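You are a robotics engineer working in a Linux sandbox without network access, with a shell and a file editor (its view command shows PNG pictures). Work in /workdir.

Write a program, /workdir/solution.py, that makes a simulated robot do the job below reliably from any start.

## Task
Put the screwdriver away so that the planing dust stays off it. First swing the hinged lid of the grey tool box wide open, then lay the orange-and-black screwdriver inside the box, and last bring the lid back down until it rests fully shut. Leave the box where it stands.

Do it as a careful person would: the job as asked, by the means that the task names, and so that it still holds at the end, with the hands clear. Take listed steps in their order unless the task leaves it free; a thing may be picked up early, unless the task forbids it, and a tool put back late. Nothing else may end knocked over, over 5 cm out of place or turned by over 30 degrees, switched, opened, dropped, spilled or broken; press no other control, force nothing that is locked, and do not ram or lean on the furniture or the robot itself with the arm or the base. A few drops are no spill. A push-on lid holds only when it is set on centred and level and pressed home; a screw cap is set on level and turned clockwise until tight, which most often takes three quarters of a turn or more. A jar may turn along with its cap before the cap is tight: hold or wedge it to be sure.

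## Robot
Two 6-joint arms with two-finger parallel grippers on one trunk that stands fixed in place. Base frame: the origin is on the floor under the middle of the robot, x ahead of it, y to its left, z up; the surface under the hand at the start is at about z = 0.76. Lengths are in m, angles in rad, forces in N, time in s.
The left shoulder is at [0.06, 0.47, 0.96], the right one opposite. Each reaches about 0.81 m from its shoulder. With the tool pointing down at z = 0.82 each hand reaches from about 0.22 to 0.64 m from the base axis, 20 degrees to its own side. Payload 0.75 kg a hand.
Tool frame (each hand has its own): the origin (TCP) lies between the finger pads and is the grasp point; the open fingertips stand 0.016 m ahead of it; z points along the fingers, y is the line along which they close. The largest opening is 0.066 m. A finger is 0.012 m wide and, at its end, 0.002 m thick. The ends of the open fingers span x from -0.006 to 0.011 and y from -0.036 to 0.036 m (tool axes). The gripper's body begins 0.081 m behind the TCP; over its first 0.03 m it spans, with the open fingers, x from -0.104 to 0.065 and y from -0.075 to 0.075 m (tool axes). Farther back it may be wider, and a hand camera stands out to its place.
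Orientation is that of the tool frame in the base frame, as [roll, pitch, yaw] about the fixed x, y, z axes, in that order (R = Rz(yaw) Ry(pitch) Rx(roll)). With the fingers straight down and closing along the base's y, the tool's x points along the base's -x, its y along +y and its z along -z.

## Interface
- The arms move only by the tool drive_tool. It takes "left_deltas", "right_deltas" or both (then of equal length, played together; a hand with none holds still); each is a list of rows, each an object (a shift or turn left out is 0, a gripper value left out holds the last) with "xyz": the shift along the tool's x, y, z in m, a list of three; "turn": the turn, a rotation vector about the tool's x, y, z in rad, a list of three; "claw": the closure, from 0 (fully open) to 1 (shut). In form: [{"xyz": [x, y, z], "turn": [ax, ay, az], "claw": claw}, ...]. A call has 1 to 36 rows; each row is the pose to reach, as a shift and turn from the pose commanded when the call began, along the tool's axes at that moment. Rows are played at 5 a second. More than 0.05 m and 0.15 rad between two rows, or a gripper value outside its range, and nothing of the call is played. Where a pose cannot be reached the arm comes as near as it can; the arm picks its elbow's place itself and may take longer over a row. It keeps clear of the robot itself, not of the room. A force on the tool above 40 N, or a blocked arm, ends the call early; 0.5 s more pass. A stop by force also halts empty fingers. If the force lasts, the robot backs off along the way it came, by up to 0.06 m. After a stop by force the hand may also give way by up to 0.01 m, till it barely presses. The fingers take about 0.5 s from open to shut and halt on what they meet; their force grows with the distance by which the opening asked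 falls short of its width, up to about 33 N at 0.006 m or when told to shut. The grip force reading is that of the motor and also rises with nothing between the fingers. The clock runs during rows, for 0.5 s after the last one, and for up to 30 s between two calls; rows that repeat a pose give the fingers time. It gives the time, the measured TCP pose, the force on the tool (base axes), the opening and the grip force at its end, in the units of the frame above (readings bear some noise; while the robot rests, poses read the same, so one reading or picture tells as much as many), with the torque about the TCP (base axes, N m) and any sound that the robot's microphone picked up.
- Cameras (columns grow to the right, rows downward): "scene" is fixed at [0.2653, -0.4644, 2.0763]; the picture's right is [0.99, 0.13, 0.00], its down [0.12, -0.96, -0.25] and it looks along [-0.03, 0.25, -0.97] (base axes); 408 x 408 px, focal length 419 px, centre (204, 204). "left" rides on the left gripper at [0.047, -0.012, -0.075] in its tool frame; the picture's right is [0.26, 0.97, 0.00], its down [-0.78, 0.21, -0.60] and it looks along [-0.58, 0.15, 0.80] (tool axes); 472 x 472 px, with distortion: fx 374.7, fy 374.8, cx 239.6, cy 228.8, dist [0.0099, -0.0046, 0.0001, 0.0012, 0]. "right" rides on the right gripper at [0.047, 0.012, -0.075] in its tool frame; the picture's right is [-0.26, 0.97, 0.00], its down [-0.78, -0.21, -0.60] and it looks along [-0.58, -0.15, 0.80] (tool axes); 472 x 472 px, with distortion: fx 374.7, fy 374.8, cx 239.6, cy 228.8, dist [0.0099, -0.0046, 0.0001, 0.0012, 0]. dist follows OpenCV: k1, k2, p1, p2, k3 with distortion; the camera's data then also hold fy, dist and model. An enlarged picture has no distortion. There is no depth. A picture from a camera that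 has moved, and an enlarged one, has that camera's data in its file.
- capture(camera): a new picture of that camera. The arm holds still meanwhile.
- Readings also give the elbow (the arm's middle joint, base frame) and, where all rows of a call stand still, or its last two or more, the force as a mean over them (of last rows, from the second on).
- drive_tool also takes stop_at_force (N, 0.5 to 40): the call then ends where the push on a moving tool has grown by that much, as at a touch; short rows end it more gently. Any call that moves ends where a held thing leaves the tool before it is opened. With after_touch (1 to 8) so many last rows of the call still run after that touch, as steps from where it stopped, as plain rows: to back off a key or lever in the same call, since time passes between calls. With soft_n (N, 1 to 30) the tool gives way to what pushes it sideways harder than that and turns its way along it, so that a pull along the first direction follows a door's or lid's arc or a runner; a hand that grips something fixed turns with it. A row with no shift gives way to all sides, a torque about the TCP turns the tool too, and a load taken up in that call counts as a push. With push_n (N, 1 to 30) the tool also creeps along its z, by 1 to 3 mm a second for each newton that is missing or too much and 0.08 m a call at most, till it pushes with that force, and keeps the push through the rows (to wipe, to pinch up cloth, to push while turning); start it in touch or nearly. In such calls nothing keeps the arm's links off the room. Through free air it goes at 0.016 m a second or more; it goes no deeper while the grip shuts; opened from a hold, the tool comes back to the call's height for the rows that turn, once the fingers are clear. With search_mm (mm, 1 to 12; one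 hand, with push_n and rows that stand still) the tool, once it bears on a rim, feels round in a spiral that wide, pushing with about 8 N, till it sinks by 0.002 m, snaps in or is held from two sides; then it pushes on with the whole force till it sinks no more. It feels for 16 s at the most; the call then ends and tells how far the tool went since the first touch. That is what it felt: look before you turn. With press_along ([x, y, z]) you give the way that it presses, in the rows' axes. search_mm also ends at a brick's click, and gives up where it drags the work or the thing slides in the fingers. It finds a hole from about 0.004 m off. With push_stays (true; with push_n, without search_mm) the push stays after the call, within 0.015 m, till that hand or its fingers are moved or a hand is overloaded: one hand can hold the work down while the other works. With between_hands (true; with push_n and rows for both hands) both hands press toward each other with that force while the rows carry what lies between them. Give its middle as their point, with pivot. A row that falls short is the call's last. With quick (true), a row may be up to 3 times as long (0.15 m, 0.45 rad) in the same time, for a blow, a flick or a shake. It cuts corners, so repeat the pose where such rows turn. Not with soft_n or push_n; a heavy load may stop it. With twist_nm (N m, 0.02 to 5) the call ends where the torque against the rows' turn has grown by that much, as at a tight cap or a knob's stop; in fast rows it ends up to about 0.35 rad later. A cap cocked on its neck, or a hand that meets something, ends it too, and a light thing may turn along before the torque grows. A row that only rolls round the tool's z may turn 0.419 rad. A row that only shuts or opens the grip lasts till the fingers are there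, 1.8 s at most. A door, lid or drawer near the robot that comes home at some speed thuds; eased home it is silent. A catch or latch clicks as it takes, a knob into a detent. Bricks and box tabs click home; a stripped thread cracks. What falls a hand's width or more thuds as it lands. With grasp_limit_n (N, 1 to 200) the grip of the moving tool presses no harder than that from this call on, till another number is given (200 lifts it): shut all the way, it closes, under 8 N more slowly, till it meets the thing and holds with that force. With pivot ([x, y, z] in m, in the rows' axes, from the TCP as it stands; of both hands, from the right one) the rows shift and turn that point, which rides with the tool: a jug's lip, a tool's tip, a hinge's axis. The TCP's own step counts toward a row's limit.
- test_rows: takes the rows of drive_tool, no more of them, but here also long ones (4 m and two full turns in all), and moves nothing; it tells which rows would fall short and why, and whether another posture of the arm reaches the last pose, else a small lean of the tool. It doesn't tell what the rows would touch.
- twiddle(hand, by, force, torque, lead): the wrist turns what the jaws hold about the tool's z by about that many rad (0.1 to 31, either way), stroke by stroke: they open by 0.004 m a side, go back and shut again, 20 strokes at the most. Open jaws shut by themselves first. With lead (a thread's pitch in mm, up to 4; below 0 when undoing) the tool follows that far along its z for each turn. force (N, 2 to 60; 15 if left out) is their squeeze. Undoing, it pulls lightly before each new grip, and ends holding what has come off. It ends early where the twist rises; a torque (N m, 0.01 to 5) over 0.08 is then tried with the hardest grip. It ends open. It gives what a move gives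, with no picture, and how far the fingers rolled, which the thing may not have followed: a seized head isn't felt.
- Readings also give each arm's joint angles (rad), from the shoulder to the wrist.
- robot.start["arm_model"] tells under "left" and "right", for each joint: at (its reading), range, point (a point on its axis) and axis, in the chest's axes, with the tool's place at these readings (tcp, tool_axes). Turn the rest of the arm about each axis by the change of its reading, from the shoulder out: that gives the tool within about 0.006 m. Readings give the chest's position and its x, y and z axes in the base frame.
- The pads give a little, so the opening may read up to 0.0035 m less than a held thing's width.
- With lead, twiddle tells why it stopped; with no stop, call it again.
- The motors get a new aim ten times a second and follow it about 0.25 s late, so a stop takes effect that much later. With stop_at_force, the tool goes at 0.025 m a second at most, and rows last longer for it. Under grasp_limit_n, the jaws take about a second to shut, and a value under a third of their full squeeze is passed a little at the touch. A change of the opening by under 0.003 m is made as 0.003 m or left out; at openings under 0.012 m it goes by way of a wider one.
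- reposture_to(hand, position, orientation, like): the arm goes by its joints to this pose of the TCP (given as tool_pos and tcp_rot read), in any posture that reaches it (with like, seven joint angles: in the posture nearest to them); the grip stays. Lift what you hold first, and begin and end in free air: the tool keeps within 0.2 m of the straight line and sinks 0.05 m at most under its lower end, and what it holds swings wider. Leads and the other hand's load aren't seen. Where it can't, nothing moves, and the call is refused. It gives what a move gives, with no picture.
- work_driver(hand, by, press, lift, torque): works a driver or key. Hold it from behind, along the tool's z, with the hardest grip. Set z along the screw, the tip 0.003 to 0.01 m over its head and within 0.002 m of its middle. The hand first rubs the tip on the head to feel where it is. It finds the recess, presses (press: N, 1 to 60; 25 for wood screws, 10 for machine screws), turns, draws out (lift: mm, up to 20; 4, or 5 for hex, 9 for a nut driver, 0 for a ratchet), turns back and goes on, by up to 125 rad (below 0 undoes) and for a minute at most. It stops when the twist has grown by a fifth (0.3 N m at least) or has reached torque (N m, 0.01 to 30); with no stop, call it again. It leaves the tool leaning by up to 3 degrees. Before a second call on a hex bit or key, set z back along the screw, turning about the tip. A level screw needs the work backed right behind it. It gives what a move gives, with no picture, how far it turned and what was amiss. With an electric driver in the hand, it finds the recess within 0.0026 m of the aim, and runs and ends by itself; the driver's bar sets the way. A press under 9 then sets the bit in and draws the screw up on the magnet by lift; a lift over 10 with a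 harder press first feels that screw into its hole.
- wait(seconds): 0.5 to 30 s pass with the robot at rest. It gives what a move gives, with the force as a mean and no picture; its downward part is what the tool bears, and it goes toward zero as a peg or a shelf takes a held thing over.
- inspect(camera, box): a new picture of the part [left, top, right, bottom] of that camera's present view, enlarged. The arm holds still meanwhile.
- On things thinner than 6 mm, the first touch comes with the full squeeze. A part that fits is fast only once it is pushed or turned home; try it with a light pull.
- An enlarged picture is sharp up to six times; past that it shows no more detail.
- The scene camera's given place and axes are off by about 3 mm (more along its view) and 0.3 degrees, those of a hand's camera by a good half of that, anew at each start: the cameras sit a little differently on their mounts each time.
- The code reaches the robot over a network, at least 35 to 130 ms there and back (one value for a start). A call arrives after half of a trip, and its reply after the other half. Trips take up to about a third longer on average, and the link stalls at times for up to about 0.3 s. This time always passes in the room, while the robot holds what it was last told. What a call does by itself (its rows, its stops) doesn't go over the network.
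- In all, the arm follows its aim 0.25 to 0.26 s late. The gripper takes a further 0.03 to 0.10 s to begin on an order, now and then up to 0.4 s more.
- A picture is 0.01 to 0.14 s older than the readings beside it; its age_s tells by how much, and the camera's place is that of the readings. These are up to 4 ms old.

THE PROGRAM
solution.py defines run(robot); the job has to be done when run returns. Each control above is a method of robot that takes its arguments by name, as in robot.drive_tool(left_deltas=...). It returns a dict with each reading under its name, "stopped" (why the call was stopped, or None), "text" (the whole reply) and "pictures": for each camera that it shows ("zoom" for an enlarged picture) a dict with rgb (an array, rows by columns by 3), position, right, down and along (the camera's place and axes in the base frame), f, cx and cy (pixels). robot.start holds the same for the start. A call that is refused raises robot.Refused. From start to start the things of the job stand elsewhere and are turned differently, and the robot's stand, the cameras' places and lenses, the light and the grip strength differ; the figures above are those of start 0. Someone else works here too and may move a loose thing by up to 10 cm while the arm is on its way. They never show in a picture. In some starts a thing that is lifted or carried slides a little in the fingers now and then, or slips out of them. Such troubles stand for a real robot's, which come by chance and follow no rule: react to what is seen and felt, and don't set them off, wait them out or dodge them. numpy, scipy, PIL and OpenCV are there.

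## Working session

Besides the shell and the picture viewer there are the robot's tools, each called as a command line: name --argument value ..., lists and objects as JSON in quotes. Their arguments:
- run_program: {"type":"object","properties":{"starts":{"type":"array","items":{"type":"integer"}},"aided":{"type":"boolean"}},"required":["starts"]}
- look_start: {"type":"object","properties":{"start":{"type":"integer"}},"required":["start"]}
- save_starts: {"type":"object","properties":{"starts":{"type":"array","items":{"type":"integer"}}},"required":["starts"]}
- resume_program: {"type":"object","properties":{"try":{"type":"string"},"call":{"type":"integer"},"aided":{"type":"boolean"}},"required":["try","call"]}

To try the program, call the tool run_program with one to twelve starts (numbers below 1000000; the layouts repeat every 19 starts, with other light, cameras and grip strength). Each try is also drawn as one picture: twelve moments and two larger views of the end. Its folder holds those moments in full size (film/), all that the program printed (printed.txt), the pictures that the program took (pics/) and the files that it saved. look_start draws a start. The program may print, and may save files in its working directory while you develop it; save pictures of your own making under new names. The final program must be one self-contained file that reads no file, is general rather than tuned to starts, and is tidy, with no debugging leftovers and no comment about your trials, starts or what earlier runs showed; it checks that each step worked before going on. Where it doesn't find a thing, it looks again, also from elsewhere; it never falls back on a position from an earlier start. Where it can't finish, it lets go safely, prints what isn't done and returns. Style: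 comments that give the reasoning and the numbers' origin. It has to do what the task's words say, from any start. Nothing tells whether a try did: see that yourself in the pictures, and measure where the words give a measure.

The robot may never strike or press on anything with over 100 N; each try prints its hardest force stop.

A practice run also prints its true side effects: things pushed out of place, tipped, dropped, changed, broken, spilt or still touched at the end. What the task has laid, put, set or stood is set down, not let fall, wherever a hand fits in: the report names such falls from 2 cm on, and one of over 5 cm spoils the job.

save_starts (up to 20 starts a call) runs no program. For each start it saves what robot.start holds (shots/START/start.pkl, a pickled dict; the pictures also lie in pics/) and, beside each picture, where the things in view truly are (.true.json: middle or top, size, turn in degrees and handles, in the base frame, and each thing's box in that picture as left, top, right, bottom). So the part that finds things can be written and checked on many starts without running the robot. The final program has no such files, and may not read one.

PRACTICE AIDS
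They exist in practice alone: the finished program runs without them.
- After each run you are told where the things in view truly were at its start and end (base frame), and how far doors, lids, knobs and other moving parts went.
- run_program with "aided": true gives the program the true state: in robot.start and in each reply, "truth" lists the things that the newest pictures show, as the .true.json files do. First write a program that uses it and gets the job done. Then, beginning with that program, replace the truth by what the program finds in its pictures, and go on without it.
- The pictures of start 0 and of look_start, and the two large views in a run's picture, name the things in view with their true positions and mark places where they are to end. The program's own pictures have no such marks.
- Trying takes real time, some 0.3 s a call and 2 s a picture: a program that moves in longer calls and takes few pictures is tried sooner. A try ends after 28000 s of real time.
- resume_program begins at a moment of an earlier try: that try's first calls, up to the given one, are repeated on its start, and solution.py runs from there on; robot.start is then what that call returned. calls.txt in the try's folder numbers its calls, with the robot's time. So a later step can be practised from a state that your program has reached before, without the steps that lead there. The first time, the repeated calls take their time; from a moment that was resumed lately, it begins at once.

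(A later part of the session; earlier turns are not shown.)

```bash
cd /workdir; ls; ls runs | tail -20; grep -h "RES\|box_in_photo" runs/052_*/dev.txt | cut -c1-260
```

```text
__pycache__
ba.py
ba2.py
ba2m.pkl
ba2x.pkl
ba3.py
data.py
dev.py
exp1.py
exp10.py
exp11.py
exp12.py
exp13.py
exp14.py
exp15.py
exp16.py
exp17.py
exp18.py
exp19.py
exp2.py
exp20.py
exp21.py
exp22.py
exp23.py
exp24.py
exp25.py
exp26.py
exp27.py
exp3.py
exp4.py
exp5.py
exp6.py
exp7.py
exp8.py
exp9.py
hand.py
layouts.pkl
lg.sh
lib.py
lib2.py
mk.sh
model.pkl
mont.py
pics
runs
shots
sol_045.py
sol_046.py
sol_047.py
solution.py
src
st.sh
start0
t1.py
t10.py
t1x.pkl
t2.py
t3.py
t4.py
t5.py
t6.py
t7.py
t8.py
t9.py
torq.py
view
vis0.py
vis1.py
visx.py
047_start14
047_start16
047_start17
047_start18
047_start21
047_start26
047_start6
047_start8
052_start102
052_start106
052_start108
052_start109
052_start114
052_start115
052_start119
052_start121
052_start127
052_start130
052_start131
052_start136
   .. 3 box_in_photo 58/0.65 27/0.39 (array([ 0.3704, -0.044 ]), np.float64(11.1), 0)
   .. 11 box_in_photo 80/0.67 38/0.39 (array([ 0.3645, -0.0486]), np.float64(9.7), 0)
   .. 14 box_in_photo 73/0.76 31/0.33 (array([ 0.3736, -0.0539]), np.float64(14.0), 0)
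RES above 2 (array([7., 6., 1.]), -2) 15 (array([-4.,  5.,  6.]), -2) 45 (array([-12.,   2.,   7.]), -4) right (array([-6., -5.,  0.]), -1, 0) left (array([  3., -10.,   0.]), 3, 0)
   .. 3 box_in_photo 60/0.79 42/0.50 (array([ 0.3916, -0.0051]), np.float64(3.8), 0)
   .. 11 box_in_photo 87/0.68 39/0.43 (array([0.3806, 0.0063]), np.float64(2.1), 0)
   .. 14 box_in_photo 94/0.69 33/0.38 (array([0.3866, 0.0038]), np.float64(2.9), 0)
RES above 2 (array([  3., -10.,   1.]), 0) 15 (array([-8., 14., 10.]), -1) 45 (array([-22.,   6.,   6.]), -2) right (array([-11.,  11.,   0.]), -2, 0) left (array([-5.,  9.,  0.]), -1, 0)
   .. 3 box_in_photo 44/0.59 24/0.38 (array([0.3662, 0.0254]), np.float64(-0.1), 0)
   .. 11 box_in_photo 73/0.72 36/0.43 (array([0.3585, 0.029 ]), np.float64(0.0), 0)
   .. 14 box_in_photo 108/0.68 45/0.51 (array([0.3977, 0.0475]), np.float64(4.9), 0)
RES above 2 (array([-9.,  0.,  0.]), -1) 15 None 45 None right (array([-8.,  4.,  0.]), 0, 0) left (array([32., 22.,  0.]), 5, 0)
   .. 3 box_in_photo 66/0.77 35/0.47 (array([0.3636, 0.0003]), np.float64(9.2), 0)
   .. 11 box_in_photo 88/0.68 45/0.50 (array([ 0.3736, -0.0134]), np.float64(7.7), 0)
   .. 14 box_in_photo 73/0.76 38/0.43 (array([ 0.3442, -0.0115]), np.float64(4.7), 0)
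RES above 2 (array([-2., -1.,  0.]), 0) 15 (array([ -8., -12.,   5.]), 0) 45 (array([ -5., -13.,   9.]), 0) right (array([ 10., -14.,   0.]), -2, 0) left (array([-19., -12.,   0.]), -5, 0)
   .. 3 box_in_photo 38/0.72 25/0.43 (array([0.337 , 0.0194]), np.float64(-9.7), 0)
   .. 11 box_in_photo 60/0.78 41/0.48 (array([0.3095, 0.0441]), np.float64(-4.8), 0)
   .. 14 box_in_photo 70/0.71 36/0.43 (array([0.3148, 0.0031]), np.float64(-10.9), 0)
RES above 2 (array([ 2., -6.,  1.]), -2) 15 (array([ 2., 20., 17.]), 2) 45 (array([ 7., 30., 13.]), 0) right (array([-28.,  25.,   0.]), 5, 0) left (array([-22., -16.,   0.]), -1, 0)
   .. 3 box_in_photo 45/0.60 28/0.42 (array([0.3233, 0.0629]), np.float64(9.9), 0)
   .. 11 box_in_photo 58/0.75 25/0.33 (array([0.3335, 0.0815]), np.float64(6.0), 0)
   .. 14 box_in_photo 80/0.72 40/0.61 (array([0.3393, 0.1063]), np.float64(8.7), 0)
RES above 2 (array([-11.,   0.,   0.]), -1) 15 (array([-6., 25.,  6.]), -5) 45 (array([-25.,  19.,  -9.]), -4) right (array([10., 19.,  0.]), -4, 0) left (array([16., 43.,  0.]), -1, 0)
   .. 3 box_in_photo 47/0.61 26/0.42 (array([0.3719, 0.0201]), np.float64(-1.3), 0)
   .. 11 box_in_photo 89/0.68 33/0.36 (array([0.4139, 0.0226]), np.float64(-3.6), 0)
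   .. 14 box_in_photo 83/0.71 39/0.42 (array([ 0.3586, -0.001 ]), np.float64(-1.3), 0)
RES above 2 (array([ 3., -1.,  0.]), -1) 15 (array([ 22., -13.,  19.]), -2) 45 None right (array([42.,  2.,  0.]), -2, 0) left (array([-13., -21.,   0.]), 0, 0)
   .. 3 box_in_photo 58/0.79 37/0.46 (array([ 0.3622, -0.0452]), np.float64(10.9), 0)
   .. 11 box_in_photo 76/0.64 39/0.40 (array([ 0.3704, -0.051 ]), np.float64(9.6), 0)
   .. 14 box_in_photo 74/0.76 29/0.35 (array([ 0.3754, -0.0505]), np.float64(13.9), 0)
RES above 2 (array([-3.,  6., -0.]), -1) 15 (array([-2.,  1.,  8.]), -3) 45 (array([-7.,  0.,  7.]), -4) right (array([ 8., -6.,  0.]), -1, 0) left (array([13., -5.,  0.]), 3, 0)
   .. 3 box_in_photo 82/0.69 41/0.48 (array([0.3694, 0.0239]), np.float64(-0.0), 0)
   .. 11 box_in_photo 74/0.73 32/0.38 (array([0.3549, 0.0282]), np.float64(-0.1), 0)
   .. 14 box_in_photo 109/0.67 48/0.53 (array([0.3989, 0.0485]), np.float64(4.9), 0)
RES above 2 (array([-6., -4.,  0.]), -1) 15 None 45 None right (array([-15.,   4.,   0.]), 0, 0) left (array([29., 25.,  0.]), 5, 0)
   .. 3 box_in_photo 43/0.57 21/0.36 (array([0.3698, 0.0272]), np.float64(0.0), 0)
   .. 11 box_in_photo 85/0.70 36/0.44 (array([0.3749, 0.0206]), np.float64(0.4), 0)
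   .. 14 box_in_photo 104/0.69 39/0.47 (array([0.3949, 0.0386]), np.float64(0.9), 0)
RES above 2 (array([-2.,  1.,  0.]), -1) 15 (array([-2., -6.,  5.]), 0) 45 (array([ 2., -5.,  9.]), 0) right (array([ 5., -7.,  0.]), 0, 0) left (array([25., 11.,  0.]), 1, 0)
   .. 3 box_in_photo 54/0.66 22/0.37 (array([ 0.4328, -0.0154]), np.float64(-1.5), 0)
   .. 11 box_in_photo 104/0.65 42/0.45 (array([ 0.4198, -0.0102]), np.float64(0.0), 0)
   .. 14 box_in_photo 96/0.65 43/0.42 (array([0.4237, 0.0234]), np.float64(-4.7), 0)
RES above 2 (array([11., -2.,  0.]), 0) 15 (array([-4.,  2.,  7.]), 1) 45 None right (array([-13.,   5.,   0.]), 2, 0) left (array([-9., 39.,  0.]), -3, 0)
   .. 3 box_in_photo 50/0.60 29/0.43 (array([0.3826, 0.0278]), np.float64(2.3), 0)
   .. 11 box_in_photo 86/0.68 31/0.39 (array([0.3925, 0.0203]), np.float64(-0.6), 0)
   .. 14 box_in_photo 102/0.64 44/0.52 (array([0.4232, 0.0642]), np.float64(2.5), 0)
RES above 2 (array([ 3., -5.,  0.]), 0) 15 None 45 (array([-4., -7.,  2.]), -3) right (array([10., -7.,  0.]), -3, 0) left (array([41., 36.,  0.]), 0, 0)
```

```bash
cd /workdir; wc src/*; cat mk.sh; cat src/a_head.py src/b_arm.py
```

```text
   60   166  1427 src/a_head.py
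  209  1062  9520 src/b_arm.py
  266  2086 16534 src/c_box.py
   80   646  4709 src/d_driver.py
  622  3668 27864 src/e_job.py
   70   580  4279 src/z_dev.py
 1307  8208 64333 total
#!/bin/sh
cd /workdir; cat src/a_head.py src/b_arm.py src/c_box.py src/d_driver.py src/e_job.py $( [ "$1" = final ] || echo src/z_dev.py ) > solution.py; python3 -m py_compile solution.py
"""Put the screwdriver away: open the tool box, lay the screwdriver in it, shut the lid."""
import warnings

import cv2
import numpy as np
from scipy import ndimage, optimize
from scipy.spatial.transform import Rotation

UP = np.array([0.0, 0.0, 1.0])
TABLE_Z = 0.76


class Unfinished(Exception):
    """A step could not be done; the message says which."""


# ---------------------------------------------------------------- geometry

def vec(*parts):
    return np.array(parts, float)


def unit(v):
    return v / np.linalg.norm(v, axis=-1, keepdims=True)


def turn(rotvec):
    return Rotation.from_rotvec(rotvec).as_matrix()


def rotvec(matrix):
    return Rotation.from_matrix(matrix).as_rotvec()


def about_x(degrees):
    return turn([np.radians(degrees), 0, 0])


def about_y(degrees):
    return turn([0, np.radians(degrees), 0])


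def about_z(degrees):
    return turn([0, 0, np.radians(degrees)])


def heading(v):
    return np.degrees(np.arctan2(v[1], v[0]))


def side_on(yaw, pitch):
    """Tool axes with the fingers pointing at `yaw`, `pitch` degrees under the level, and one jaw
    above the other. The camera is then on the fingers' left."""
    return about_z(yaw) @ about_y(pitch) @ np.array([[0, 0, 1.0], [1, 0, 0], [0, 1, 0]])


def top_down(yaw):
    """Tool axes with the fingers straight down and the camera looking toward `yaw` degrees."""
    return about_z(yaw) @ np.diag([-1.0, 1.0, -1.0])


# ---------------------------------------------------------------- arms

TIP = 0.016        # fingertips ahead of the TCP
JAW = 0.033        # each open jaw beside the tool's axis
OPEN, SHUT = 0.0, 1.0


class Kinematics:
    """One arm from robot.start["arm_model"]; the third of its seven joints is a stand-in."""
    JOINTS = [0, 1, 3, 4, 5, 6]

    def __init__(self, model, chest):
        self.home = np.array(model["at"])[self.JOINTS]
        self.low, self.high = np.array(model["range"])[self.JOINTS].T
        self.points = np.array(model["point"])[self.JOINTS] + chest
        self.axes = unit(np.array(model["axis"])[self.JOINTS])
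        self.tcp = np.array(model["tcp"]) + chest
        self.tool = Rotation.from_matrix(np.array(model["tool_axes"]).T).as_matrix()

    def forward(self, angles):
        """TCP, tool axes and the 6 x 6 Jacobian at these joint angles."""
        rot, shift, points, axes = np.eye(3), np.zeros(3), [], []
        for point, axis, angle in zip(self.points, self.axes, angles - self.home):
            points.append(rot @ point + shift)
            axes.append(rot @ axis)
            step = turn(axis * angle)
            shift, rot = shift + rot @ (point - step @ point), rot @ step
        tcp = rot @ self.tcp + shift
        return tcp, rot @ self.tool, np.c_[np.cross(axes, tcp - np.array(points)), axes].T

    def inverse(self, pos, rot, seed):
        """The joint angles next to `seed` that come nearest to the pose, and the miss in m."""
        angles, weight = np.array(seed, float), vec(1, 1, 1, 0.3, 0.3, 0.3)
        for _ in range(80):
            tcp, axes, jacobian = self.forward(angles)
            miss = np.r_[pos - tcp, rotvec(rot @ axes.T)] * weight
            if np.linalg.norm(miss) < 1e-4:
                break
            jacobian = jacobian * weight[:, None]
            step = jacobian.T @ np.linalg.solve(jacobian @ jacobian.T + 1e-4 * np.eye(6), miss)
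            angles = np.clip(angles + step / max(1, np.abs(step).max() / 0.4), self.low, self.high)
        return angles, np.linalg.norm(miss)


class Rig:
    """The robot with its latest readings, its two hands and the place of the box."""

    def __init__(self, robot):
        self.robot = robot
        self.readings = dict(robot.start)
        self.left, self.right = Hand(self, "left"), Hand(self, "right")
        self.box_pos = self.box_rot = None
        self.laid = False    # whether the screwdriver has been set down in the box

    def call(self, control, **arguments):
        reply = getattr(self.robot, control)(**arguments)
        self.readings.update(reply)
        return reply

    def photo(self, camera):
        return Photo(self.call("capture", camera=camera)["pictures"][camera])

    def drive(self, goals, step=0.03, claw=None, hold=0, **options):
        """Take the commanded pose of each hand in `goals` straight to its (pos, rot), at most
        `step` m and 0.12 rad a row. True if all rows were played."""
        begin = {hand: (hand.aim_pos, hand.aim_rot) for hand in goals}
        moves = {hand: (pos - hand.aim_pos, rotvec(hand.aim_rot.T @ rot))
                 for hand, (pos, rot) in goals.items()}
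        count = max(int(max(np.linalg.norm(shift) / step, np.linalg.norm(spin) / 0.12)) + 1
                    for shift, spin in moves.values())
        shares = np.minimum(np.arange(1, count + hold + 1) / count, 1)
        for first in range(0, len(shares), 36):
            deltas = {}
            for hand, (shift, spin) in moves.items():
                rows = deltas[hand.side + "_deltas"] = []
                for share in shares[first:first + 36]:
                    pos, rot = begin[hand][0] + shift * share, begin[hand][1] @ turn(spin * share)
                    rows.append({"xyz": (hand.aim_rot.T @ (pos - hand.aim_pos)).tolist(),
                                 "turn": rotvec(hand.aim_rot.T @ rot).tolist()})
                    if claw is not None:
                        rows[-1]["claw"] = float(claw)
                hand.aim_pos, hand.aim_rot = pos, rot
            reply = self.call("drive_tool", **deltas, **options)
            if reply["stopped"] or "out of reach" in reply["text"]:
                # The robot then takes the measured pose for the commanded one.
                for hand in (self.left, self.right) if reply["stopped"] else goals:
                    hand.aim_pos, hand.aim_rot = hand.read_pos, hand.read_rot
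                return False
        return True


class Hand:
    """One hand. Three poses differ on these soft arms: the commanded one (aim), the one that the
    motors read, and the true one. The last is the reading plus an error that the hand's camera
    measures, and that holds for a few centimetres around the place where it was measured."""

    def __init__(self, rig, side):
        self.rig, self.side = rig, side
        start = rig.robot.start
        self.kinematics = Kinematics(start["arm_model"][side], np.array(start["chest position"]))
        self.aim_pos, self.aim_rot = self.read_pos, self.read_rot
        self.outward = 1 if side == "left" else -1    # the sign of y on its own side
        self.parked = False
        self.forget()

    def forget(self):
        self.error_pos, self.error_rot = np.zeros(3), np.eye(3)

    def reading(self, name):
        return self.rig.readings[f"{self.side}_{name}"]

    @property
    def read_pos(self):
        return np.array(self.reading("tool_pos"))

    @property
    def read_rot(self):
        return Rotation.from_euler("xyz", self.reading("tcp_rot")).as_matrix()

    @property
    def gap(self):
        return self.reading("finger_gap")

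    @property
    def angles(self):
        return np.array(self.reading("joint angles"))[Kinematics.JOINTS]

    @property
    def pos(self):
        """The true TCP in the box frame."""
        return self.rig.box_rot.T @ (self.read_pos + self.error_pos - self.rig.box_pos)

    @property
    def rot(self):
        """The true tool axes in the box frame."""
        return self.rig.box_rot.T @ self.error_rot @ self.read_rot

    def as_read(self, pos, rot):
        """What the motors read when the hand is truly at this pose of the box frame."""
        rig = self.rig
        return rig.box_pos + rig.box_rot @ pos - self.error_pos, self.error_rot.T @ rig.box_rot @ rot

    def aim_for(self, pos, rot):
        """The command for a pose of the box frame, given that the arm trails as much as now."""
        pos, rot = self.as_read(pos, rot)
        return self.aim_pos + pos - self.read_pos, rot @ self.read_rot.T @ self.aim_rot

    def aim_by(self, shift):
        return self.aim_pos + self.rig.box_rot @ vec(*shift), self.aim_rot

    def go(self, pos, rot, **options):
        return self.rig.drive({self: self.aim_for(pos, rot)}, **options)

    def shift(self, shift, **options):
        return self.rig.drive({self: self.aim_by(shift)}, **options)

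    def reach(self, pos, rot, within=0.004, **options):
        """Go to a pose of the box frame and make up for what joint friction leaves undone."""
        for _ in range(4):
            if not self.go(pos, rot, **options):
                return False
            if np.linalg.norm(self.pos - pos) < within:
                break
        return True

    def grip(self, claw, force=200):
        return self.rig.drive({self: (self.aim_pos, self.aim_rot)}, claw=claw, hold=1,
                              grasp_limit_n=force)

    def swing_to(self, pos, rot):
        """Go by the joints, through free air, to a pose of the base frame: elbow up and wrist
        unflipped, as at the start."""
        shoulder = self.kinematics.points[1]
        slew = np.radians(heading(pos - 0.2 * rot[:, 2] - shoulder)) * self.kinematics.axes[0, 2]
        fits = [self.kinematics.inverse(pos, rot, [slew, 0.1, 1.6, roll, 1.4, spin])
                for roll in (0, -1.2, 1.2) for spin in (0, -2, 2)]
        angles, _ = min(fits, key=lambda fit: 100 * fit[1] + (fit[0][4] < 0) + 0.1 * abs(fit[0][3]))
        self.parked = False
        return self.swing(angles, pos, rot)

    def swing(self, angles, pos, rot, halvings=2):
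        """The robot refuses a swing that bulges by over 0.2 m; that one is made in halves."""
        with warnings.catch_warnings():
            warnings.simplefilter("ignore")    # a level tool is the Euler angles' singular case
            euler = Rotation.from_matrix(rot).as_euler("xyz")
        try:
            reply = self.rig.call("reposture_to", hand=self.side, position=pos.tolist(),
                                  orientation=euler.tolist(), like=np.insert(angles, 2, 0).tolist())
        except self.rig.robot.Refused:
            if not halvings:
                raise
            middle = (self.angles + angles) / 2
            return (self.swing(middle, *self.kinematics.forward(middle)[:2], halvings - 1)
                    and self.swing(angles, pos, rot, halvings - 1))
        self.aim_pos, self.aim_rot = (self.read_pos, self.read_rot) if reply["stopped"] else (pos, rot)
        return not reply["stopped"]

    def hover(self, yaw):
        """High over the table in that direction from the shoulder, the camera looking the same way."""
        self.forget()
        return self.swing_to(self.kinematics.points[1] + about_z(yaw) @ vec(0.24, 0, 0.2), top_down(yaw))

    def park(self):
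        """Out to the hand's own side, where the arm hides least from the scene camera."""
        if not self.parked:
            self.parked = self.hover(69 * self.outward)
```

```bash
cd /workdir; cat src/e_job.py
```

```text
# ---------------------------------------------------------------- looking

AJAR = 2.3           # degrees; the lid rests on its catch there
FREE = AJAR + 0.5
GOOD_SHARE = 0.45    # true fits find 0.55 to 0.8 of the edges


def box_in_photo(photo, doubt, hidden=False):
    """The box's place, its axes and the lid's angle, searched for all over the table; or None.
    The camera's height may be off by `doubt`. From above, a lid that is ajar looks shut."""
    middle = vec(0.37, 0.05, TABLE_Z)
    fit = BoxFit(photo, middle, np.eye(3), np.zeros(3), vec(0.3, 0.3, doubt, doubt, doubt, 1), hidden)
    cell = 2 if photo.focal[0] < 520 * np.linalg.norm(photo.pos - middle) else 3
    places = [np.r_[-about_z(yaw) @ vec(x, y, 0), 0, 0, np.radians(yaw)]
              for x in np.linspace(-0.12, 0.12, 4) for y in np.linspace(-0.28, 0.28, 8)
              for yaw in range(-32, 33, 4)]
    _, share, state = max((fit.search([np.r_[place, lid] for place in places], np.r_[np.zeros(6), lid], cell)
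                           for lid in (0, WIDE_OPEN)), key=lambda result: result[1])
    if share < GOOD_SHARE:
        return None
    rot = about_z(-np.degrees(state[5]))
    return middle - rot @ vec(*state[:2], 0), rot, state[6]


def locate_box(rig):
    """Find the box by the scene camera, or else by a hand's, and return the lid's angle."""
    rig.left.park()
    rig.right.park()
    found = box_in_photo(rig.photo("scene"), 0.002)
    for hand in (rig.left, rig.right):
        if not found:
            hand.hover(-50 * hand.outward)
            hand.grip(OPEN)
            found = box_in_photo(rig.photo(hand.side), 0.03, finger_mask(hand))
            hand.park()
    if not found:
        raise Unfinished("the tool box was not found")
    rig.box_pos, rig.box_rot, lid = found
    return lid


def sight(hand, guesses, wide):
    """Fit the box in a new picture of this hand's camera, from each of these believed states.
    `wide` is for a new posture, where the readings may be off by 30 mm and 8 degrees."""
    box_rot = hand.error_rot.T @ hand.rig.box_rot
    fit = BoxFit(hand.rig.photo(hand.side), hand.read_pos - box_rot @ hand.pos, box_rot, hand.pos,
                 np.repeat([0.012, 0.06] if wide else [0.0045, 0.03], 3), finger_mask(hand))
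    if wide:
        tilts = (-6, -2, 2, 6)
        changes = np.array([np.r_[fit.axes[:, 2] * depth, fit.axes @ np.radians([nod, pan, roll]), 0]
                            for depth in (-0.014, 0, 0.014) for nod in tilts for pan in tilts
                            for roll in np.linspace(-10, 10, 9)])
        fits = [fit.search(guess + changes, guess, 3) for guess in guesses]
    else:
        fits = [fit.refine(guess, guess) for guess in guesses]
    _, share, state = max(fits, key=lambda result: result[0])
    return state if share > GOOD_SHARE else None


def look(hand, lids, wide=False):
    """Measure where the hand truly is and return the lid's angle, which is near one of `lids`."""
    guesses = [np.r_[np.zeros(6), lid] for lid in lids]
    state = sight(hand, guesses, wide)
    if state is None:    # once more, from a little higher
        hand.shift([0, 0, 0.02] if wide else [0, 0, 0])
        state = sight(hand, guesses, True)
    if state is None:
        raise Unfinished(f"the {hand.side} camera did not find the tool box")
    box_rot = hand.rig.box_rot
    hand.error_pos = hand.error_pos + box_rot @ state[:3]
    hand.error_rot = box_rot @ turn(state[3:6]) @ box_rot.T @ hand.error_rot
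    return state[6]


def come_to_see(hand, pos, rot, above, lids):
    """Take up a new posture from `above` it (the arm follows a descent closely, a rise not) and
    look."""
    hand.forget()
    if not (hand.swing_to(*hand.as_read(pos + above, rot)) and hand.go(pos, rot, claw=OPEN)):
        if np.linalg.norm(hand.pos - pos) > 0.04:
            raise Unfinished(f"the {hand.side} hand was stopped on its way to the tool box")
    return look(hand, lids, wide=True)


def withdraw(hand):
    """Back off and park. The swing to the parking place dips, so it begins well clear of the lid."""
    if hand.parked:
        return
    if hand.rig.box_pos is not None:
        upright = hand.rot[2, 2] < -0.8
        if not upright:    # the fingers may be under the lid
            hand.shift(-0.06 * hand.rot[:, 2] * [1, 1, 0], step=0.015)
        hand.shift([0, 0, max(0.28 - hand.pos[2], 0)])
        if upright:
            hand.shift([0, hand.outward * max(0.33 - hand.outward * hand.pos[1], 0), 0])
        elif abs(hand.pos[1]) < HALF_LENGTH:
            hand.shift([0, 0.1 * hand.outward, max(0.43 - hand.pos[2], 0)])
    hand.park()


# ---------------------------------------------------------------- the lid

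# The catch may hold more than the empty box weighs, so the left hand lifts the tab while the right
# keeps the body down. Neither can follow the lid's whole arc without dragging the box, so from 15
# degrees on the lid rides on shut fingers, which reach in from both ends like rods.
HOOK_TIP = vec(-HALF_WIDTH, -0.014, 0.125)    # under the tab, a little toward the right hand
LOWER_TIP = vec(0, -JAW, TIP)
END_LOOK = vec(0, -0.045, 0.04)
PROP_ANGLE = 22


def front_rot(rig):
    """The left hand square to the box's front, unless that takes its wrist, 0.25 m behind the
    fingers, past the end of its reach at y = -0.06. Any flatter, it meets the robot's platform."""
    tab = rig.box_pos + rig.box_rot @ HOOK_TIP
    most = np.degrees(np.arcsin(np.clip((tab[1] + 0.06) / 0.25, -1, 1)))
    return side_on(np.clip(most - heading(rig.box_rot[:, 0]), -20, 0), 6)


def end_rot(rig):
    """The right hand square to the box's end: its fingertips hold on the wall only within about 15
    degrees of that. On a box turned clockwise it splits the difference, to stay off the robot."""
    return side_on(90 - min(heading(rig.box_rot[:, 0]), 0) / 2, 8)


def under_lid(rig, degrees, out=0.0):
    """The pose at which the right hand's shut fingers bear the lid's rim at this angle, or `out`
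    of it along the fingers. They taper, and are 20 mm from their axis where the rim lies on them."""
    rot = side_on(np.interp(degrees, [20, 60], [heading(end_rot(rig)[:, 2]), 80]), 8)
    tip = vec(-0.06, -0.168, RIM_Z - np.interp(degrees, [30, 90], [0.02, 0.012]))
    return on_lid(tip, degrees) - rot[:, 2] * (TIP + out), rot


def behind_lid(degrees, out=0.0):
    """The same for the left hand's fingers, against the lid's top."""
    rot = side_on(-78, 8) @ about_z(180)
    return on_lid(vec(-0.055, 0.165, LID_Z + 0.014), degrees) - rot[:, 2] * (TIP + out), rot


def end_view(hand):
    """A pose, in the posture of the two above, from which the camera sees both box and lid."""
    rot = side_on(-90 * hand.outward, 12) @ about_z(90 + 90 * hand.outward)
    return vec(-0.085, 0.31 * hand.outward, 0.18), rot


def see_end(hand, lid):
    return come_to_see(hand, *end_view(hand), vec(0, 0.03 * hand.outward, 0.13), [lid])


def front_view(rig):
    rot = front_rot(rig)
    return HOOK_TIP + [0, 0, 0.06] - 0.082 * rot[:, 2], rot


def see_front(hand):
    return come_to_see(hand, *front_view(hand.rig), vec(0, 0.04, 0.14), [0, AJAR])


class Hook:
    """The left hand's lower fingertip under the tab. The jaws stay open, so the camera keeps its
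    view; a pinch would have to slant, and then works itself off the tab."""

    def __init__(self, hand, lid):
        self.hand, self.lid, self.rot = hand, lid, front_rot(hand.rig)
        self.creep = 0.0
        pos = on_lid(HOOK_TIP - [0, 0, 0.005], lid) - self.rot @ LOWER_TIP
        for offset in ([-0.04, 0, 0.025], [-0.018, 0, 0.012]):
            hand.go(pos + offset, self.rot, step=0.01)
            look(hand, [lid])
        for _ in range(4):    # the jaws clear tab and top by only 6 mm each
            hand.go(pos + [-0.014, 0, 0], self.rot, step=0.004)
            look(hand, [lid])
            if hand.pos[2] < pos[2] + 0.002:
                break
        # The tab is 6 mm deep and the camera judges depth to 3 mm, so the hand goes on until it
        # sees the box give way.
        hand.shift([pos[0] - 0.002 - hand.pos[0], 0, 0], step=0.004)
        look(hand, [lid])
        untouched = hand.error_pos
        for _ in range(8):
            hand.shift([0.0025, 0, 0], step=0.004)
            look(hand, [lid])
            given = (untouched - hand.error_pos) @ hand.rig.box_rot[:, 0]
            if given > 0.0012 or hand.pos[0] > pos[0] + 0.006:
                break
        # Where on the shut lid the fingertip was set, and where it was last seen.
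        self.seat = self.spot = np.r_[on_lid(self.tip, -lid)[:2], HOOK_TIP[2]]

    @property
    def tip(self):
        return self.hand.pos + self.hand.rot @ LOWER_TIP

    @property
    def risen(self):
        """By how many degrees the tab has come up, be it with the lid alone or with the whole box."""
        return np.degrees(np.arcsin((self.tip[2] - self.seat[2]) / (HINGE[0] - self.seat[0])))

    def watch(self):
        """Measure the lid's angle on the body, and how far the fingertip has crept from its seat."""
        hand, guesses = self.hand, []
        for lid in (0, max(self.risen, AJAR)):
            spin = np.radians([0, lid - self.risen, 0])
            shift = on_lid(self.spot, lid) - turn(spin) @ hand.rot @ LOWER_TIP - hand.pos
            guesses.append(np.r_[shift, spin, lid])
        state = sight(hand, guesses, False)
        if state is None:
            state = sight(hand, guesses, True)
        if state is None:
            raise Unfinished("the left camera lost the tab")
        self.lid = state[6]
        self.spot = on_lid(hand.pos + state[:3] + turn(state[3:6]) @ hand.rot @ LOWER_TIP, -self.lid)
        self.creep = max(self.seat[0] - self.spot[0], 0)
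        if self.spot[2] > self.seat[2] + 0.005:
            raise Unfinished("the tab slipped off the finger")

    def step(self, degrees):
        """Move the tab by this angle from where it has got to; the arm sticks and then starts."""
        hand = self.hand
        arc = on_lid(self.seat, self.risen + degrees) - on_lid(self.seat, self.risen)
        if self.lid > FREE:
            aside = (self.seat[1] - self.spot[1]) / 3
        else:
            # The arm reaches across from the left. By its joints' stiffness it pulls straight up
            # when the command leads by 0.14 mm to the right for each millimetre upward.
            lead = hand.aim_pos - hand.read_pos + arc
            aside = -0.14 * lead[2] - lead[1]
        hand.go(self.tip + arc + [self.creep, aside, 0] - self.rot @ LOWER_TIP, self.rot, step=0.004)


def on_seam(rig, degrees, offset):
    """The right hand's pose with its fingertips next to the seam, near the front of the box's end,
    when the box is tipped back by this angle. At this slope the tips need little pressure to hold."""
    rot = about_y(degrees) @ side_on(heading(end_rot(rig)[:, 2]), 42)
    return on_lid(vec(-0.07, -HALF_LENGTH, RIM_Z) + offset, degrees) - rot[:, 2] * TIP, rot


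def push_body_down(rig, hook, harder):
    """The right fingertips slide down the end of the tipped box, catch on the body's rim in the
    seam and push the body back onto the table. The left hand only holds still, so the friction in
    its joints works for it."""
    left, right = rig.left, rig.right
    tilt = hook.risen
    right.go(*on_seam(rig, tilt, [0, -0.015, 0.022]), step=0.006, claw=SHUT)
    right.go(*on_seam(rig, tilt, [0, -0.002, 0.011]), step=0.004)
    right.shift([0, 0.005 + harder, 0], step=0.003)
    for _ in range(18):
        # The left hand leans against the right one's push, unless it nears the end of the tab.
        follow = [hook.creep, 0.001 if hook.spot[1] < -0.027 else -0.0004,
                  0.002 * np.clip(tilt - hook.risen, 0, 2)]
        whole = rig.drive({right: right.aim_by([0, 0.001, -0.003]), left: left.aim_by(follow)}, step=0.003)
        hook.watch()
        tip = right.pos + TIP * right.rot[:, 2]
        if hook.lid > FREE or tip[2] < RIM_Z or not whole:
            break
    right.error_pos = right.error_pos - rig.box_rot[:, 1] * (tip[1] + HALF_LENGTH)    # the box has slid
    right.shift([0, -0.005, max(right.read_pos[2] - right.aim_pos[2], 0) + 0.004], step=0.004)
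    right.shift([0, -0.035, 0.01], step=0.006)
    right.go(*on_seam(rig, 0, END_LOOK), claw=OPEN)


def lift_lid(rig, hook):
    """Raise the tab. A catch of over 7 N lets the whole box tip instead of the lid."""
    pushes = 0
    for _ in range(40):
        if hook.lid > FREE:
            for _ in range(3):    # the jolt of the catch may have shaken the finger half off
                if hook.creep > 0.002:
                    hook.step(0)
                    hook.watch()
            if hook.risen > 14:
                return
            hook.step(3)
        elif hook.risen < 3.5:
            hook.step(3 if hook.risen < 1.5 else 1.8)
        elif pushes < 3:
            push_body_down(rig, hook, 0.002 * pushes)
            pushes += 1
        else:
            break
        if hook.risen > 1:
            hook.watch()
    for _ in range(8):
        if hook.risen > 0:
            hook.step(-2)
    raise Unfinished("the lid's catch did not give")


def lower_lid(rig, degrees):
    """Bring the lid down on the right hand's fingers, and let it slide off their taper."""
    right = rig.right
    for angle in np.linspace(degrees, 14, int((degrees - 14) / 8) + 2)[1:]:
        right.go(*under_lid(rig, angle), step=0.008)
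    rot = end_rot(rig)
    for out, height in ((0.005, 0.140), (0.015, 0.133), (0.025, 0.129), (0.035, 0.128), (0.06, 0.128)):
        right.go(vec(-0.06, -0.168, height) - rot[:, 2] * (TIP + out), rot, step=0.003)


def carry_lid(rig, angles):
    """Take the lid over its point of balance, near 68 degrees, between the fingers of both hands.
    They leave it 11 degrees of play, so that they never squeeze it."""
    for angle in angles:
        if not rig.drive({rig.right: rig.right.aim_for(*under_lid(rig, min(angle, 90))),
                          rig.left: rig.left.aim_for(*behind_lid(angle + 11))}, step=0.008):
            print("A hand fell short along the lid's arc.")


def open_lid(rig):
    left, right = rig.left, rig.right
    come_to_see(right, *on_seam(rig, 0, [0, -0.07, 0.06]), vec(0, -0.01, 0.14), [0, AJAR])
    lid = AJAR if see_front(left) > AJAR / 2 else 0
    right.go(*on_seam(rig, 0, END_LOOK), step=0.01)
    look(right, [lid])
    hook = Hook(left, lid)
    lift_lid(rig, hook)
    lid = look(right, [hook.risen], wide=True)
    if lid < 10:
        raise Unfinished("the lid did not come up")
    # The fingers go in 6 mm under the rim: once they bear it, going deeper would drag the box.
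    right.go(*under_lid(rig, lid + 4, 0.06), claw=SHUT)
    right.go(*under_lid(rig, lid - 2, 0.042), step=0.006)
    right.go(*under_lid(rig, lid - 2), step=0.006)
    left.shift([-0.025, 0, 0], step=0.008)
    right.reach(*under_lid(rig, PROP_ANGLE), step=0.008)
    withdraw(left)
    try:
        if see_end(left, PROP_ANGLE) < PROP_ANGLE - 8:
            raise Unfinished("the lid does not lie on the right hand's fingers")
    except Unfinished:
        lower_lid(rig, PROP_ANGLE)
        raise

    left.go(*behind_lid(70, 0.1), claw=SHUT)
    left.reach(*behind_lid(70))
    for angle in (28, 36, 44, 51, 58):
        right.go(*under_lid(rig, angle), step=0.008)
    carry_lid(rig, (66, 74, 82, 90, 98, 104))
    rig.drive({right: right.aim_for(*under_lid(rig, 90, 0.1)), left: left.aim_for(*behind_lid(115, 0.1))})
    left.go(*end_view(left), claw=OPEN)
    if look(left, [WIDE_OPEN], wide=True) < WIDE_OPEN - 10:
        raise Unfinished("the lid did not come wide open")


def press_home(left):
    """Press on the lid's front edge, harder and harder, until the catch clicks."""
    rot = side_on(0, 45)
    pos = vec(-0.08, 0.03, LID_Z) - rot[:, 2] * TIP
    left.reach(pos + [-0.04, 0, 0.05], rot, within=0.01, claw=SHUT)
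    left.go(pos + [0, 0, 0.015], rot)
    for _ in range(8):
        if not left.shift([0, 0, -0.01], step=0.005) or "click" in left.rig.readings["text"]:
            break
    left.reach(pos + [0, 0, 0.04], rot, within=0.02)
    left.go(pos + [-0.06, 0, 0.04], rot, claw=OPEN)
    left.go(*front_view(left.rig))


def shut_lid(rig, lid):
    left, right = rig.left, rig.right
    if lid > 90:
        for hand in (left, right):
            see_end(hand, WIDE_OPEN)
        rig.drive({right: right.aim_for(*under_lid(rig, 88, 0.1)), left: left.aim_for(*behind_lid(115, 0.1))},
                  claw=SHUT)
        left.reach(*behind_lid(115))
        right.reach(*under_lid(rig, 88))
        carry_lid(rig, (93, 85, 77, 69, 61, 53, 45))
        left.go(*behind_lid(62, 0.1))
        lower_lid(rig, 45)
        withdraw(right)
        left.go(*end_view(left), claw=OPEN)
        withdraw(left)
    if see_front(left) > AJAR / 2:
        press_home(left)
        if look(left, [0, AJAR], wide=True) > AJAR / 2:
            raise Unfinished("the lid's catch did not take")


# ---------------------------------------------------------------- the screwdriver

# The gripper's body, in tool axes.
GRIPPER = np.array([[x, y, z] for x in np.linspace(-0.104, 0.065, 7) for y in np.linspace(-0.075, 0.075, 5)
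                    for z in (-0.081, -0.11, -0.14)])
GRIP_DEPTH = 0.007    # the handle's axis beyond the TCP; the fingertips then stay 6 mm over the table
# From these places, in the handle's axes, both orange parts show between the fingers.
LOOK_OFFSETS = vec(-0.1, 0, 0.2), vec(-0.05, 0, 0.11), vec(-0.04, 0, 0.055)
CARRY_Z = 0.22        # the shaft clears the rim even when it droops by 35 degrees


def over_box(point):
    return abs(point[0]) < HALF_WIDTH and abs(point[1]) < HALF_LENGTH


def clearance(pos, rot):
    """How far the gripper's body stays from the open lid and the walls, on the TCP's side of them."""
    points = pos + GRIPPER @ rot.T
    aside = (np.abs(points[:, :2]) - [HALF_WIDTH, HALF_LENGTH]).max(1) * (-1 if over_box(pos) else 1)
    lid = (np.abs(on_lid(points, -WIDE_OPEN) - [0, 0, 0.16]) - [HALF_WIDTH, HALF_LENGTH, 0.04]).max(1)
    return min(np.maximum(aside, points[:, 2] - RIM_Z).min(), lid.min())


def grasp_pose(middle, yaw, lean, roll=0.0):
    """The hand over the handle, leaning toward its butt and rolled about it by so many degrees."""
    rot = about_z(yaw) @ about_x(roll) @ about_y(-lean) @ top_down(0)
    return middle - GRIP_DEPTH * rot[:, 2], rot


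def stretch(rig):
    """From 0 for a box near the right shoulder to 1 for one at the end of the arm's reach."""
    spot = rig.box_pos + rig.box_rot @ vec(0, -0.1, 0)
    return np.interp(np.linalg.norm((spot - rig.right.kinematics.points[1])[:2]), [0.52, 0.6], [0, 1])


def laying_pose(rig, lean):
    """The screwdriver along the box's floor, tip to the left. The gripper's body dips under the
    rim, so it goes in the middle of the box's width and keeps off the end wall."""
    slope = np.radians(lean)
    room = 0.065 / np.cos(slope) + 0.1 * np.tan(slope) + 0.04 - 0.018 * stretch(rig)
    return grasp_pose(vec(0, room - HALF_LENGTH, FLOOR_Z + AXIS_Z), 90, lean)


def screwdriver_from_above(rig):
    """The handle's middle and yaw in the box frame by the scene camera, or None. Its orange parts
    are only a few pixels wide, so the table is searched in enlarged squares of half a metre."""
    photo = rig.photo("scene")
    for y in (-0.4, -0.1, -0.65, 0.2, 0.5):
        local = (rig.box_pos + [0, y, 0] - photo.pos) @ photo.rot
        half = min(0.25 * photo.focal[0] / local[2], min(photo.rgb.shape[:2]) / 2)
        middle = np.clip(photo.pixels(local), half, np.subtract(photo.rgb.shape[1::-1], half))
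        square = np.r_[middle - half, middle + half].astype(int).tolist()
        zoom = Photo(rig.call("inspect", camera="scene", box=square)["pictures"]["zoom"])
        found = fit_screwdriver(zoom, TABLE_Z + AXIS_Z, 0.002)
        if found:
            return rig.box_rot.T @ (found[0] - rig.box_pos), heading(rig.box_rot.T @ found[1])
    return None


def screwdriver_from_hand(hand):
    """The same by a hand's camera, as that hand must go to meet it."""
    doubt = 0.01 + 0.05 * hand.pos[2]    # the camera's tilt is uncertain, too
    found = fit_screwdriver(hand.rig.photo(hand.side), TABLE_Z + AXIS_Z - hand.error_pos[2], doubt)
    if not found:
        return None
    to_box = hand.rig.box_rot.T @ hand.error_rot
    return hand.pos + to_box @ (found[0] - hand.read_pos), heading(to_box @ found[1])


def screwdriver_from_around(rig):
    """The same from several sides, for when the box or its lid hides it from the scene camera."""
    hand = rig.right
    for yaw in (15, 45, -15):
        hand.hover(yaw)
        hand.grip(OPEN)
        found = screwdriver_from_hand(hand)
        if found:
            return found
    hand.park()
    return None


def wrist_yaw(rig, middle, yaw, near=None):
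    """The handle's yaw, counted so that the wrist can follow, which turns 175 degrees either way
    from the arm's own heading. Beyond that the closing jaws turn the handle."""
    arm = heading(middle - rig.box_rot.T @ (rig.right.kinematics.points[1] - rig.box_pos))
    near = arm if near is None else near
    return np.clip(near + (yaw - near + 180) % 360 - 180, arm - 168, arm + 168)


def plan_grasp(rig, middle, yaw):
    """The lean and roll that keep the gripper off the box. A far box asks for a lean, too."""
    def cost(tilt):
        room = clearance(*grasp_pose(middle, yaw, *tilt))
        return 2000 * max(0.03 - room, 0) + abs(tilt[0] - 15 * stretch(rig)) + 1.2 * abs(tilt[1])

    return min(((lean, roll) for lean in range(-15, 19, 3) for roll in range(-15, 16, 3)), key=cost)


def close_in(rig, middle, yaw):
    """Come down over the handle, looking again at each height, as someone may have moved it.
    Returns its middle and yaw and the hand's lean and roll."""
    hand = rig.right
    hand.forget()
    yaw = wrist_yaw(rig, middle, yaw)
    tilt = plan_grasp(rig, middle, yaw)
    pos, rot = grasp_pose(middle, yaw, *tilt)
    hand.swing_to(*hand.as_read(pos + [0, 0, 0.24], rot))
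    for offset in LOOK_OFFSETS:
        for _ in range(3):
            hand.go(pos + about_z(yaw) @ offset, rot, claw=OPEN)
            found = screwdriver_from_hand(hand)
            if not found and offset is not LOOK_OFFSETS[-1]:
                break
            if not found or abs(wrist_yaw(rig, *found, yaw) - yaw) > 100:
                raise Unfinished("the screwdriver is not where it was seen")
            moved, middle, yaw = np.linalg.norm(found[0] - middle), found[0], wrist_yaw(rig, *found, yaw)
            if moved > 0.035:
                tilt = plan_grasp(rig, middle, yaw)
            pos, rot = grasp_pose(middle, yaw, *tilt)
            if moved < 0.02 + 0.1 * offset[2]:
                break
    return middle, yaw, tilt


def straddle(hand, pos, rot):
    """Bring the jaws down on both sides of the handle. At 54 mm they leave it 10 mm a side and keep
    off what lies next to it. A command 12 mm under the hand means that it rests on something."""
    hand.reach(pos - 0.055 * rot[:, 2], rot, claw=0.18)
    for height in (0.03, 0.015, 0, 0, 0):
        hand.go(pos - height * rot[:, 2], rot, step=0.006)
        if hand.pos[2] < pos[2] + 0.003 or hand.aim_pos[2] < hand.read_pos[2] - 0.012:
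            break
    if hand.pos[2] > pos[2] + 0.008:
        raise Unfinished("the fingers met something above the screwdriver")


def carry_into_box(rig, yaw, lean):
    """Turn beside the box, where the shaft sweeps clear of the lid and the robot, and go in."""
    hand = rig.right
    pos, rot = laying_pose(rig, lean)
    first = yaw + np.clip(90 - yaw, -40, 40)
    route = [(hand.pos + [0, 0, 0.06], hand.rot), (vec(*hand.pos[:2], CARRY_Z), hand.rot)]
    route += [(vec(-0.04, -0.33, CARRY_Z), about_z(angle - 90) @ rot)
              for angle in np.linspace(first, 90, int(abs(90 - first) / 120) + 2)]
    route += [(vec(*pos[:2], 0.18), rot), (vec(*pos[:2], 0.15), rot)]
    for waypoint in route:
        check_hold(hand)
        hand.go(*waypoint, step=0.02)
    check_hold(hand)
    if np.linalg.norm((hand.pos - pos)[:2]) > 0.015:
        raise Unfinished("the hand did not get over the middle of the box")
    return pos, rot


def check_hold(hand):
    if not 0.018 < hand.gap < 0.042:    # the handle is 24 to 34 mm thick
        raise Unfinished("the fingers have no hold of the screwdriver's handle")


def set_down(hand, pos, rot):
    """Lower the screwdriver until it bears on what is under it, let go and lift the hand off."""
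    for height in (0.06, 0.03, 0.012):
        hand.go(pos + [0, 0, height], rot, step=0.012)
    for _ in range(8):
        height = hand.pos[2]
        if not hand.shift([0, 0, -0.005], step=0.003) or hand.pos[2] > height - 0.002:
            break
    hand.grip(0.2)
    hand.go(pos + [0, 0, 0.11], rot, step=0.015)


def stow_screwdriver(rig, attempt):
    hand = rig.right
    # The handle will block the camera, so the hand's error over the box is measured beforehand.
    pos, rot = laying_pose(rig, 15 * stretch(rig))
    come_to_see(hand, vec(0, -0.2, 0.24), rot, vec(-0.02, -0.13, 0.06), [WIDE_OPEN])
    hand.go(pos + [0, -0.04, 0.17], rot)
    look(hand, [WIDE_OPEN])
    error = hand.error_pos, hand.error_rot
    withdraw(hand)
    # After a failure the other camera has the first word.
    finders = (screwdriver_from_above, screwdriver_from_around)[::-1 if attempt % 2 else 1]
    found = finders[0](rig) or finders[1](rig)
    if not found:
        raise Unfinished("the screwdriver was not found")
    middle, yaw, tilt = close_in(rig, *found)
    grasp = grasp_pose(middle, yaw, *tilt)
    if over_box(middle) and (rig.laid or clearance(*grasp) < 0.008):
        return    # it lies in the box, and if it fell there, no hand fits in to lay it anew
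    straddle(hand, *grasp)
    hand.grip(SHUT)
    hand.error_pos, hand.error_rot = error
    grasp = hand.pos, hand.rot
    try:
        pos, rot = carry_into_box(rig, yaw, tilt[0])
    except Unfinished:
        if hand.gap > 0.003:    # whatever the jaws still hold goes back to where it lay
            hand.go(vec(*grasp[0][:2], max(hand.pos[2], grasp[0][2])), grasp[1], step=0.02)
            set_down(hand, *grasp)
        raise
    set_down(hand, pos, rot)
    rig.laid = True
    hand.go(pos + [0, -0.04, 0.14], rot, claw=OPEN)
    found = screwdriver_from_hand(hand)
    if not (found and over_box(found[0]) and found[0][2] < RIM_Z / 2):
        raise Unfinished("the screwdriver was not seen to lie in the box")


# ---------------------------------------------------------------- the job

STEPS = OPEN_LID, STOW, SHUT_LID = "open the lid", "lay the screwdriver in the box", "shut the lid"
ATTEMPTS = 5


def run(robot):
    """Each step starts with a look at how things stand and ends with both hands parked, so a step
    that fails can simply be begun again."""
    rig = Rig(robot)
    step, failures = OPEN_LID, dict.fromkeys(STEPS, 0)
    while step and failures[step] < ATTEMPTS:
        try:
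            lid = locate_box(rig)
            if step == OPEN_LID:
                if lid < 90:
                    open_lid(rig)
                step = STOW
            elif step == STOW:
                if lid < 90:
                    step = OPEN_LID
                    raise Unfinished("the lid did not stay open")
                stow_screwdriver(rig, failures[step])
                step = SHUT_LID
            else:
                shut_lid(rig, lid)
                step = None
        except (Unfinished, robot.Refused) as trouble:
            print(f"Trying to {step}: {trouble}.")
            failures[step] += 1
        withdraw(rig.right)
        withdraw(rig.left)
    if step:
        print("Not done:", "; ".join(STEPS[STEPS.index(step):]) + ".")
    else:
        print("The screwdriver lies in the tool box and the lid is shut.")
```

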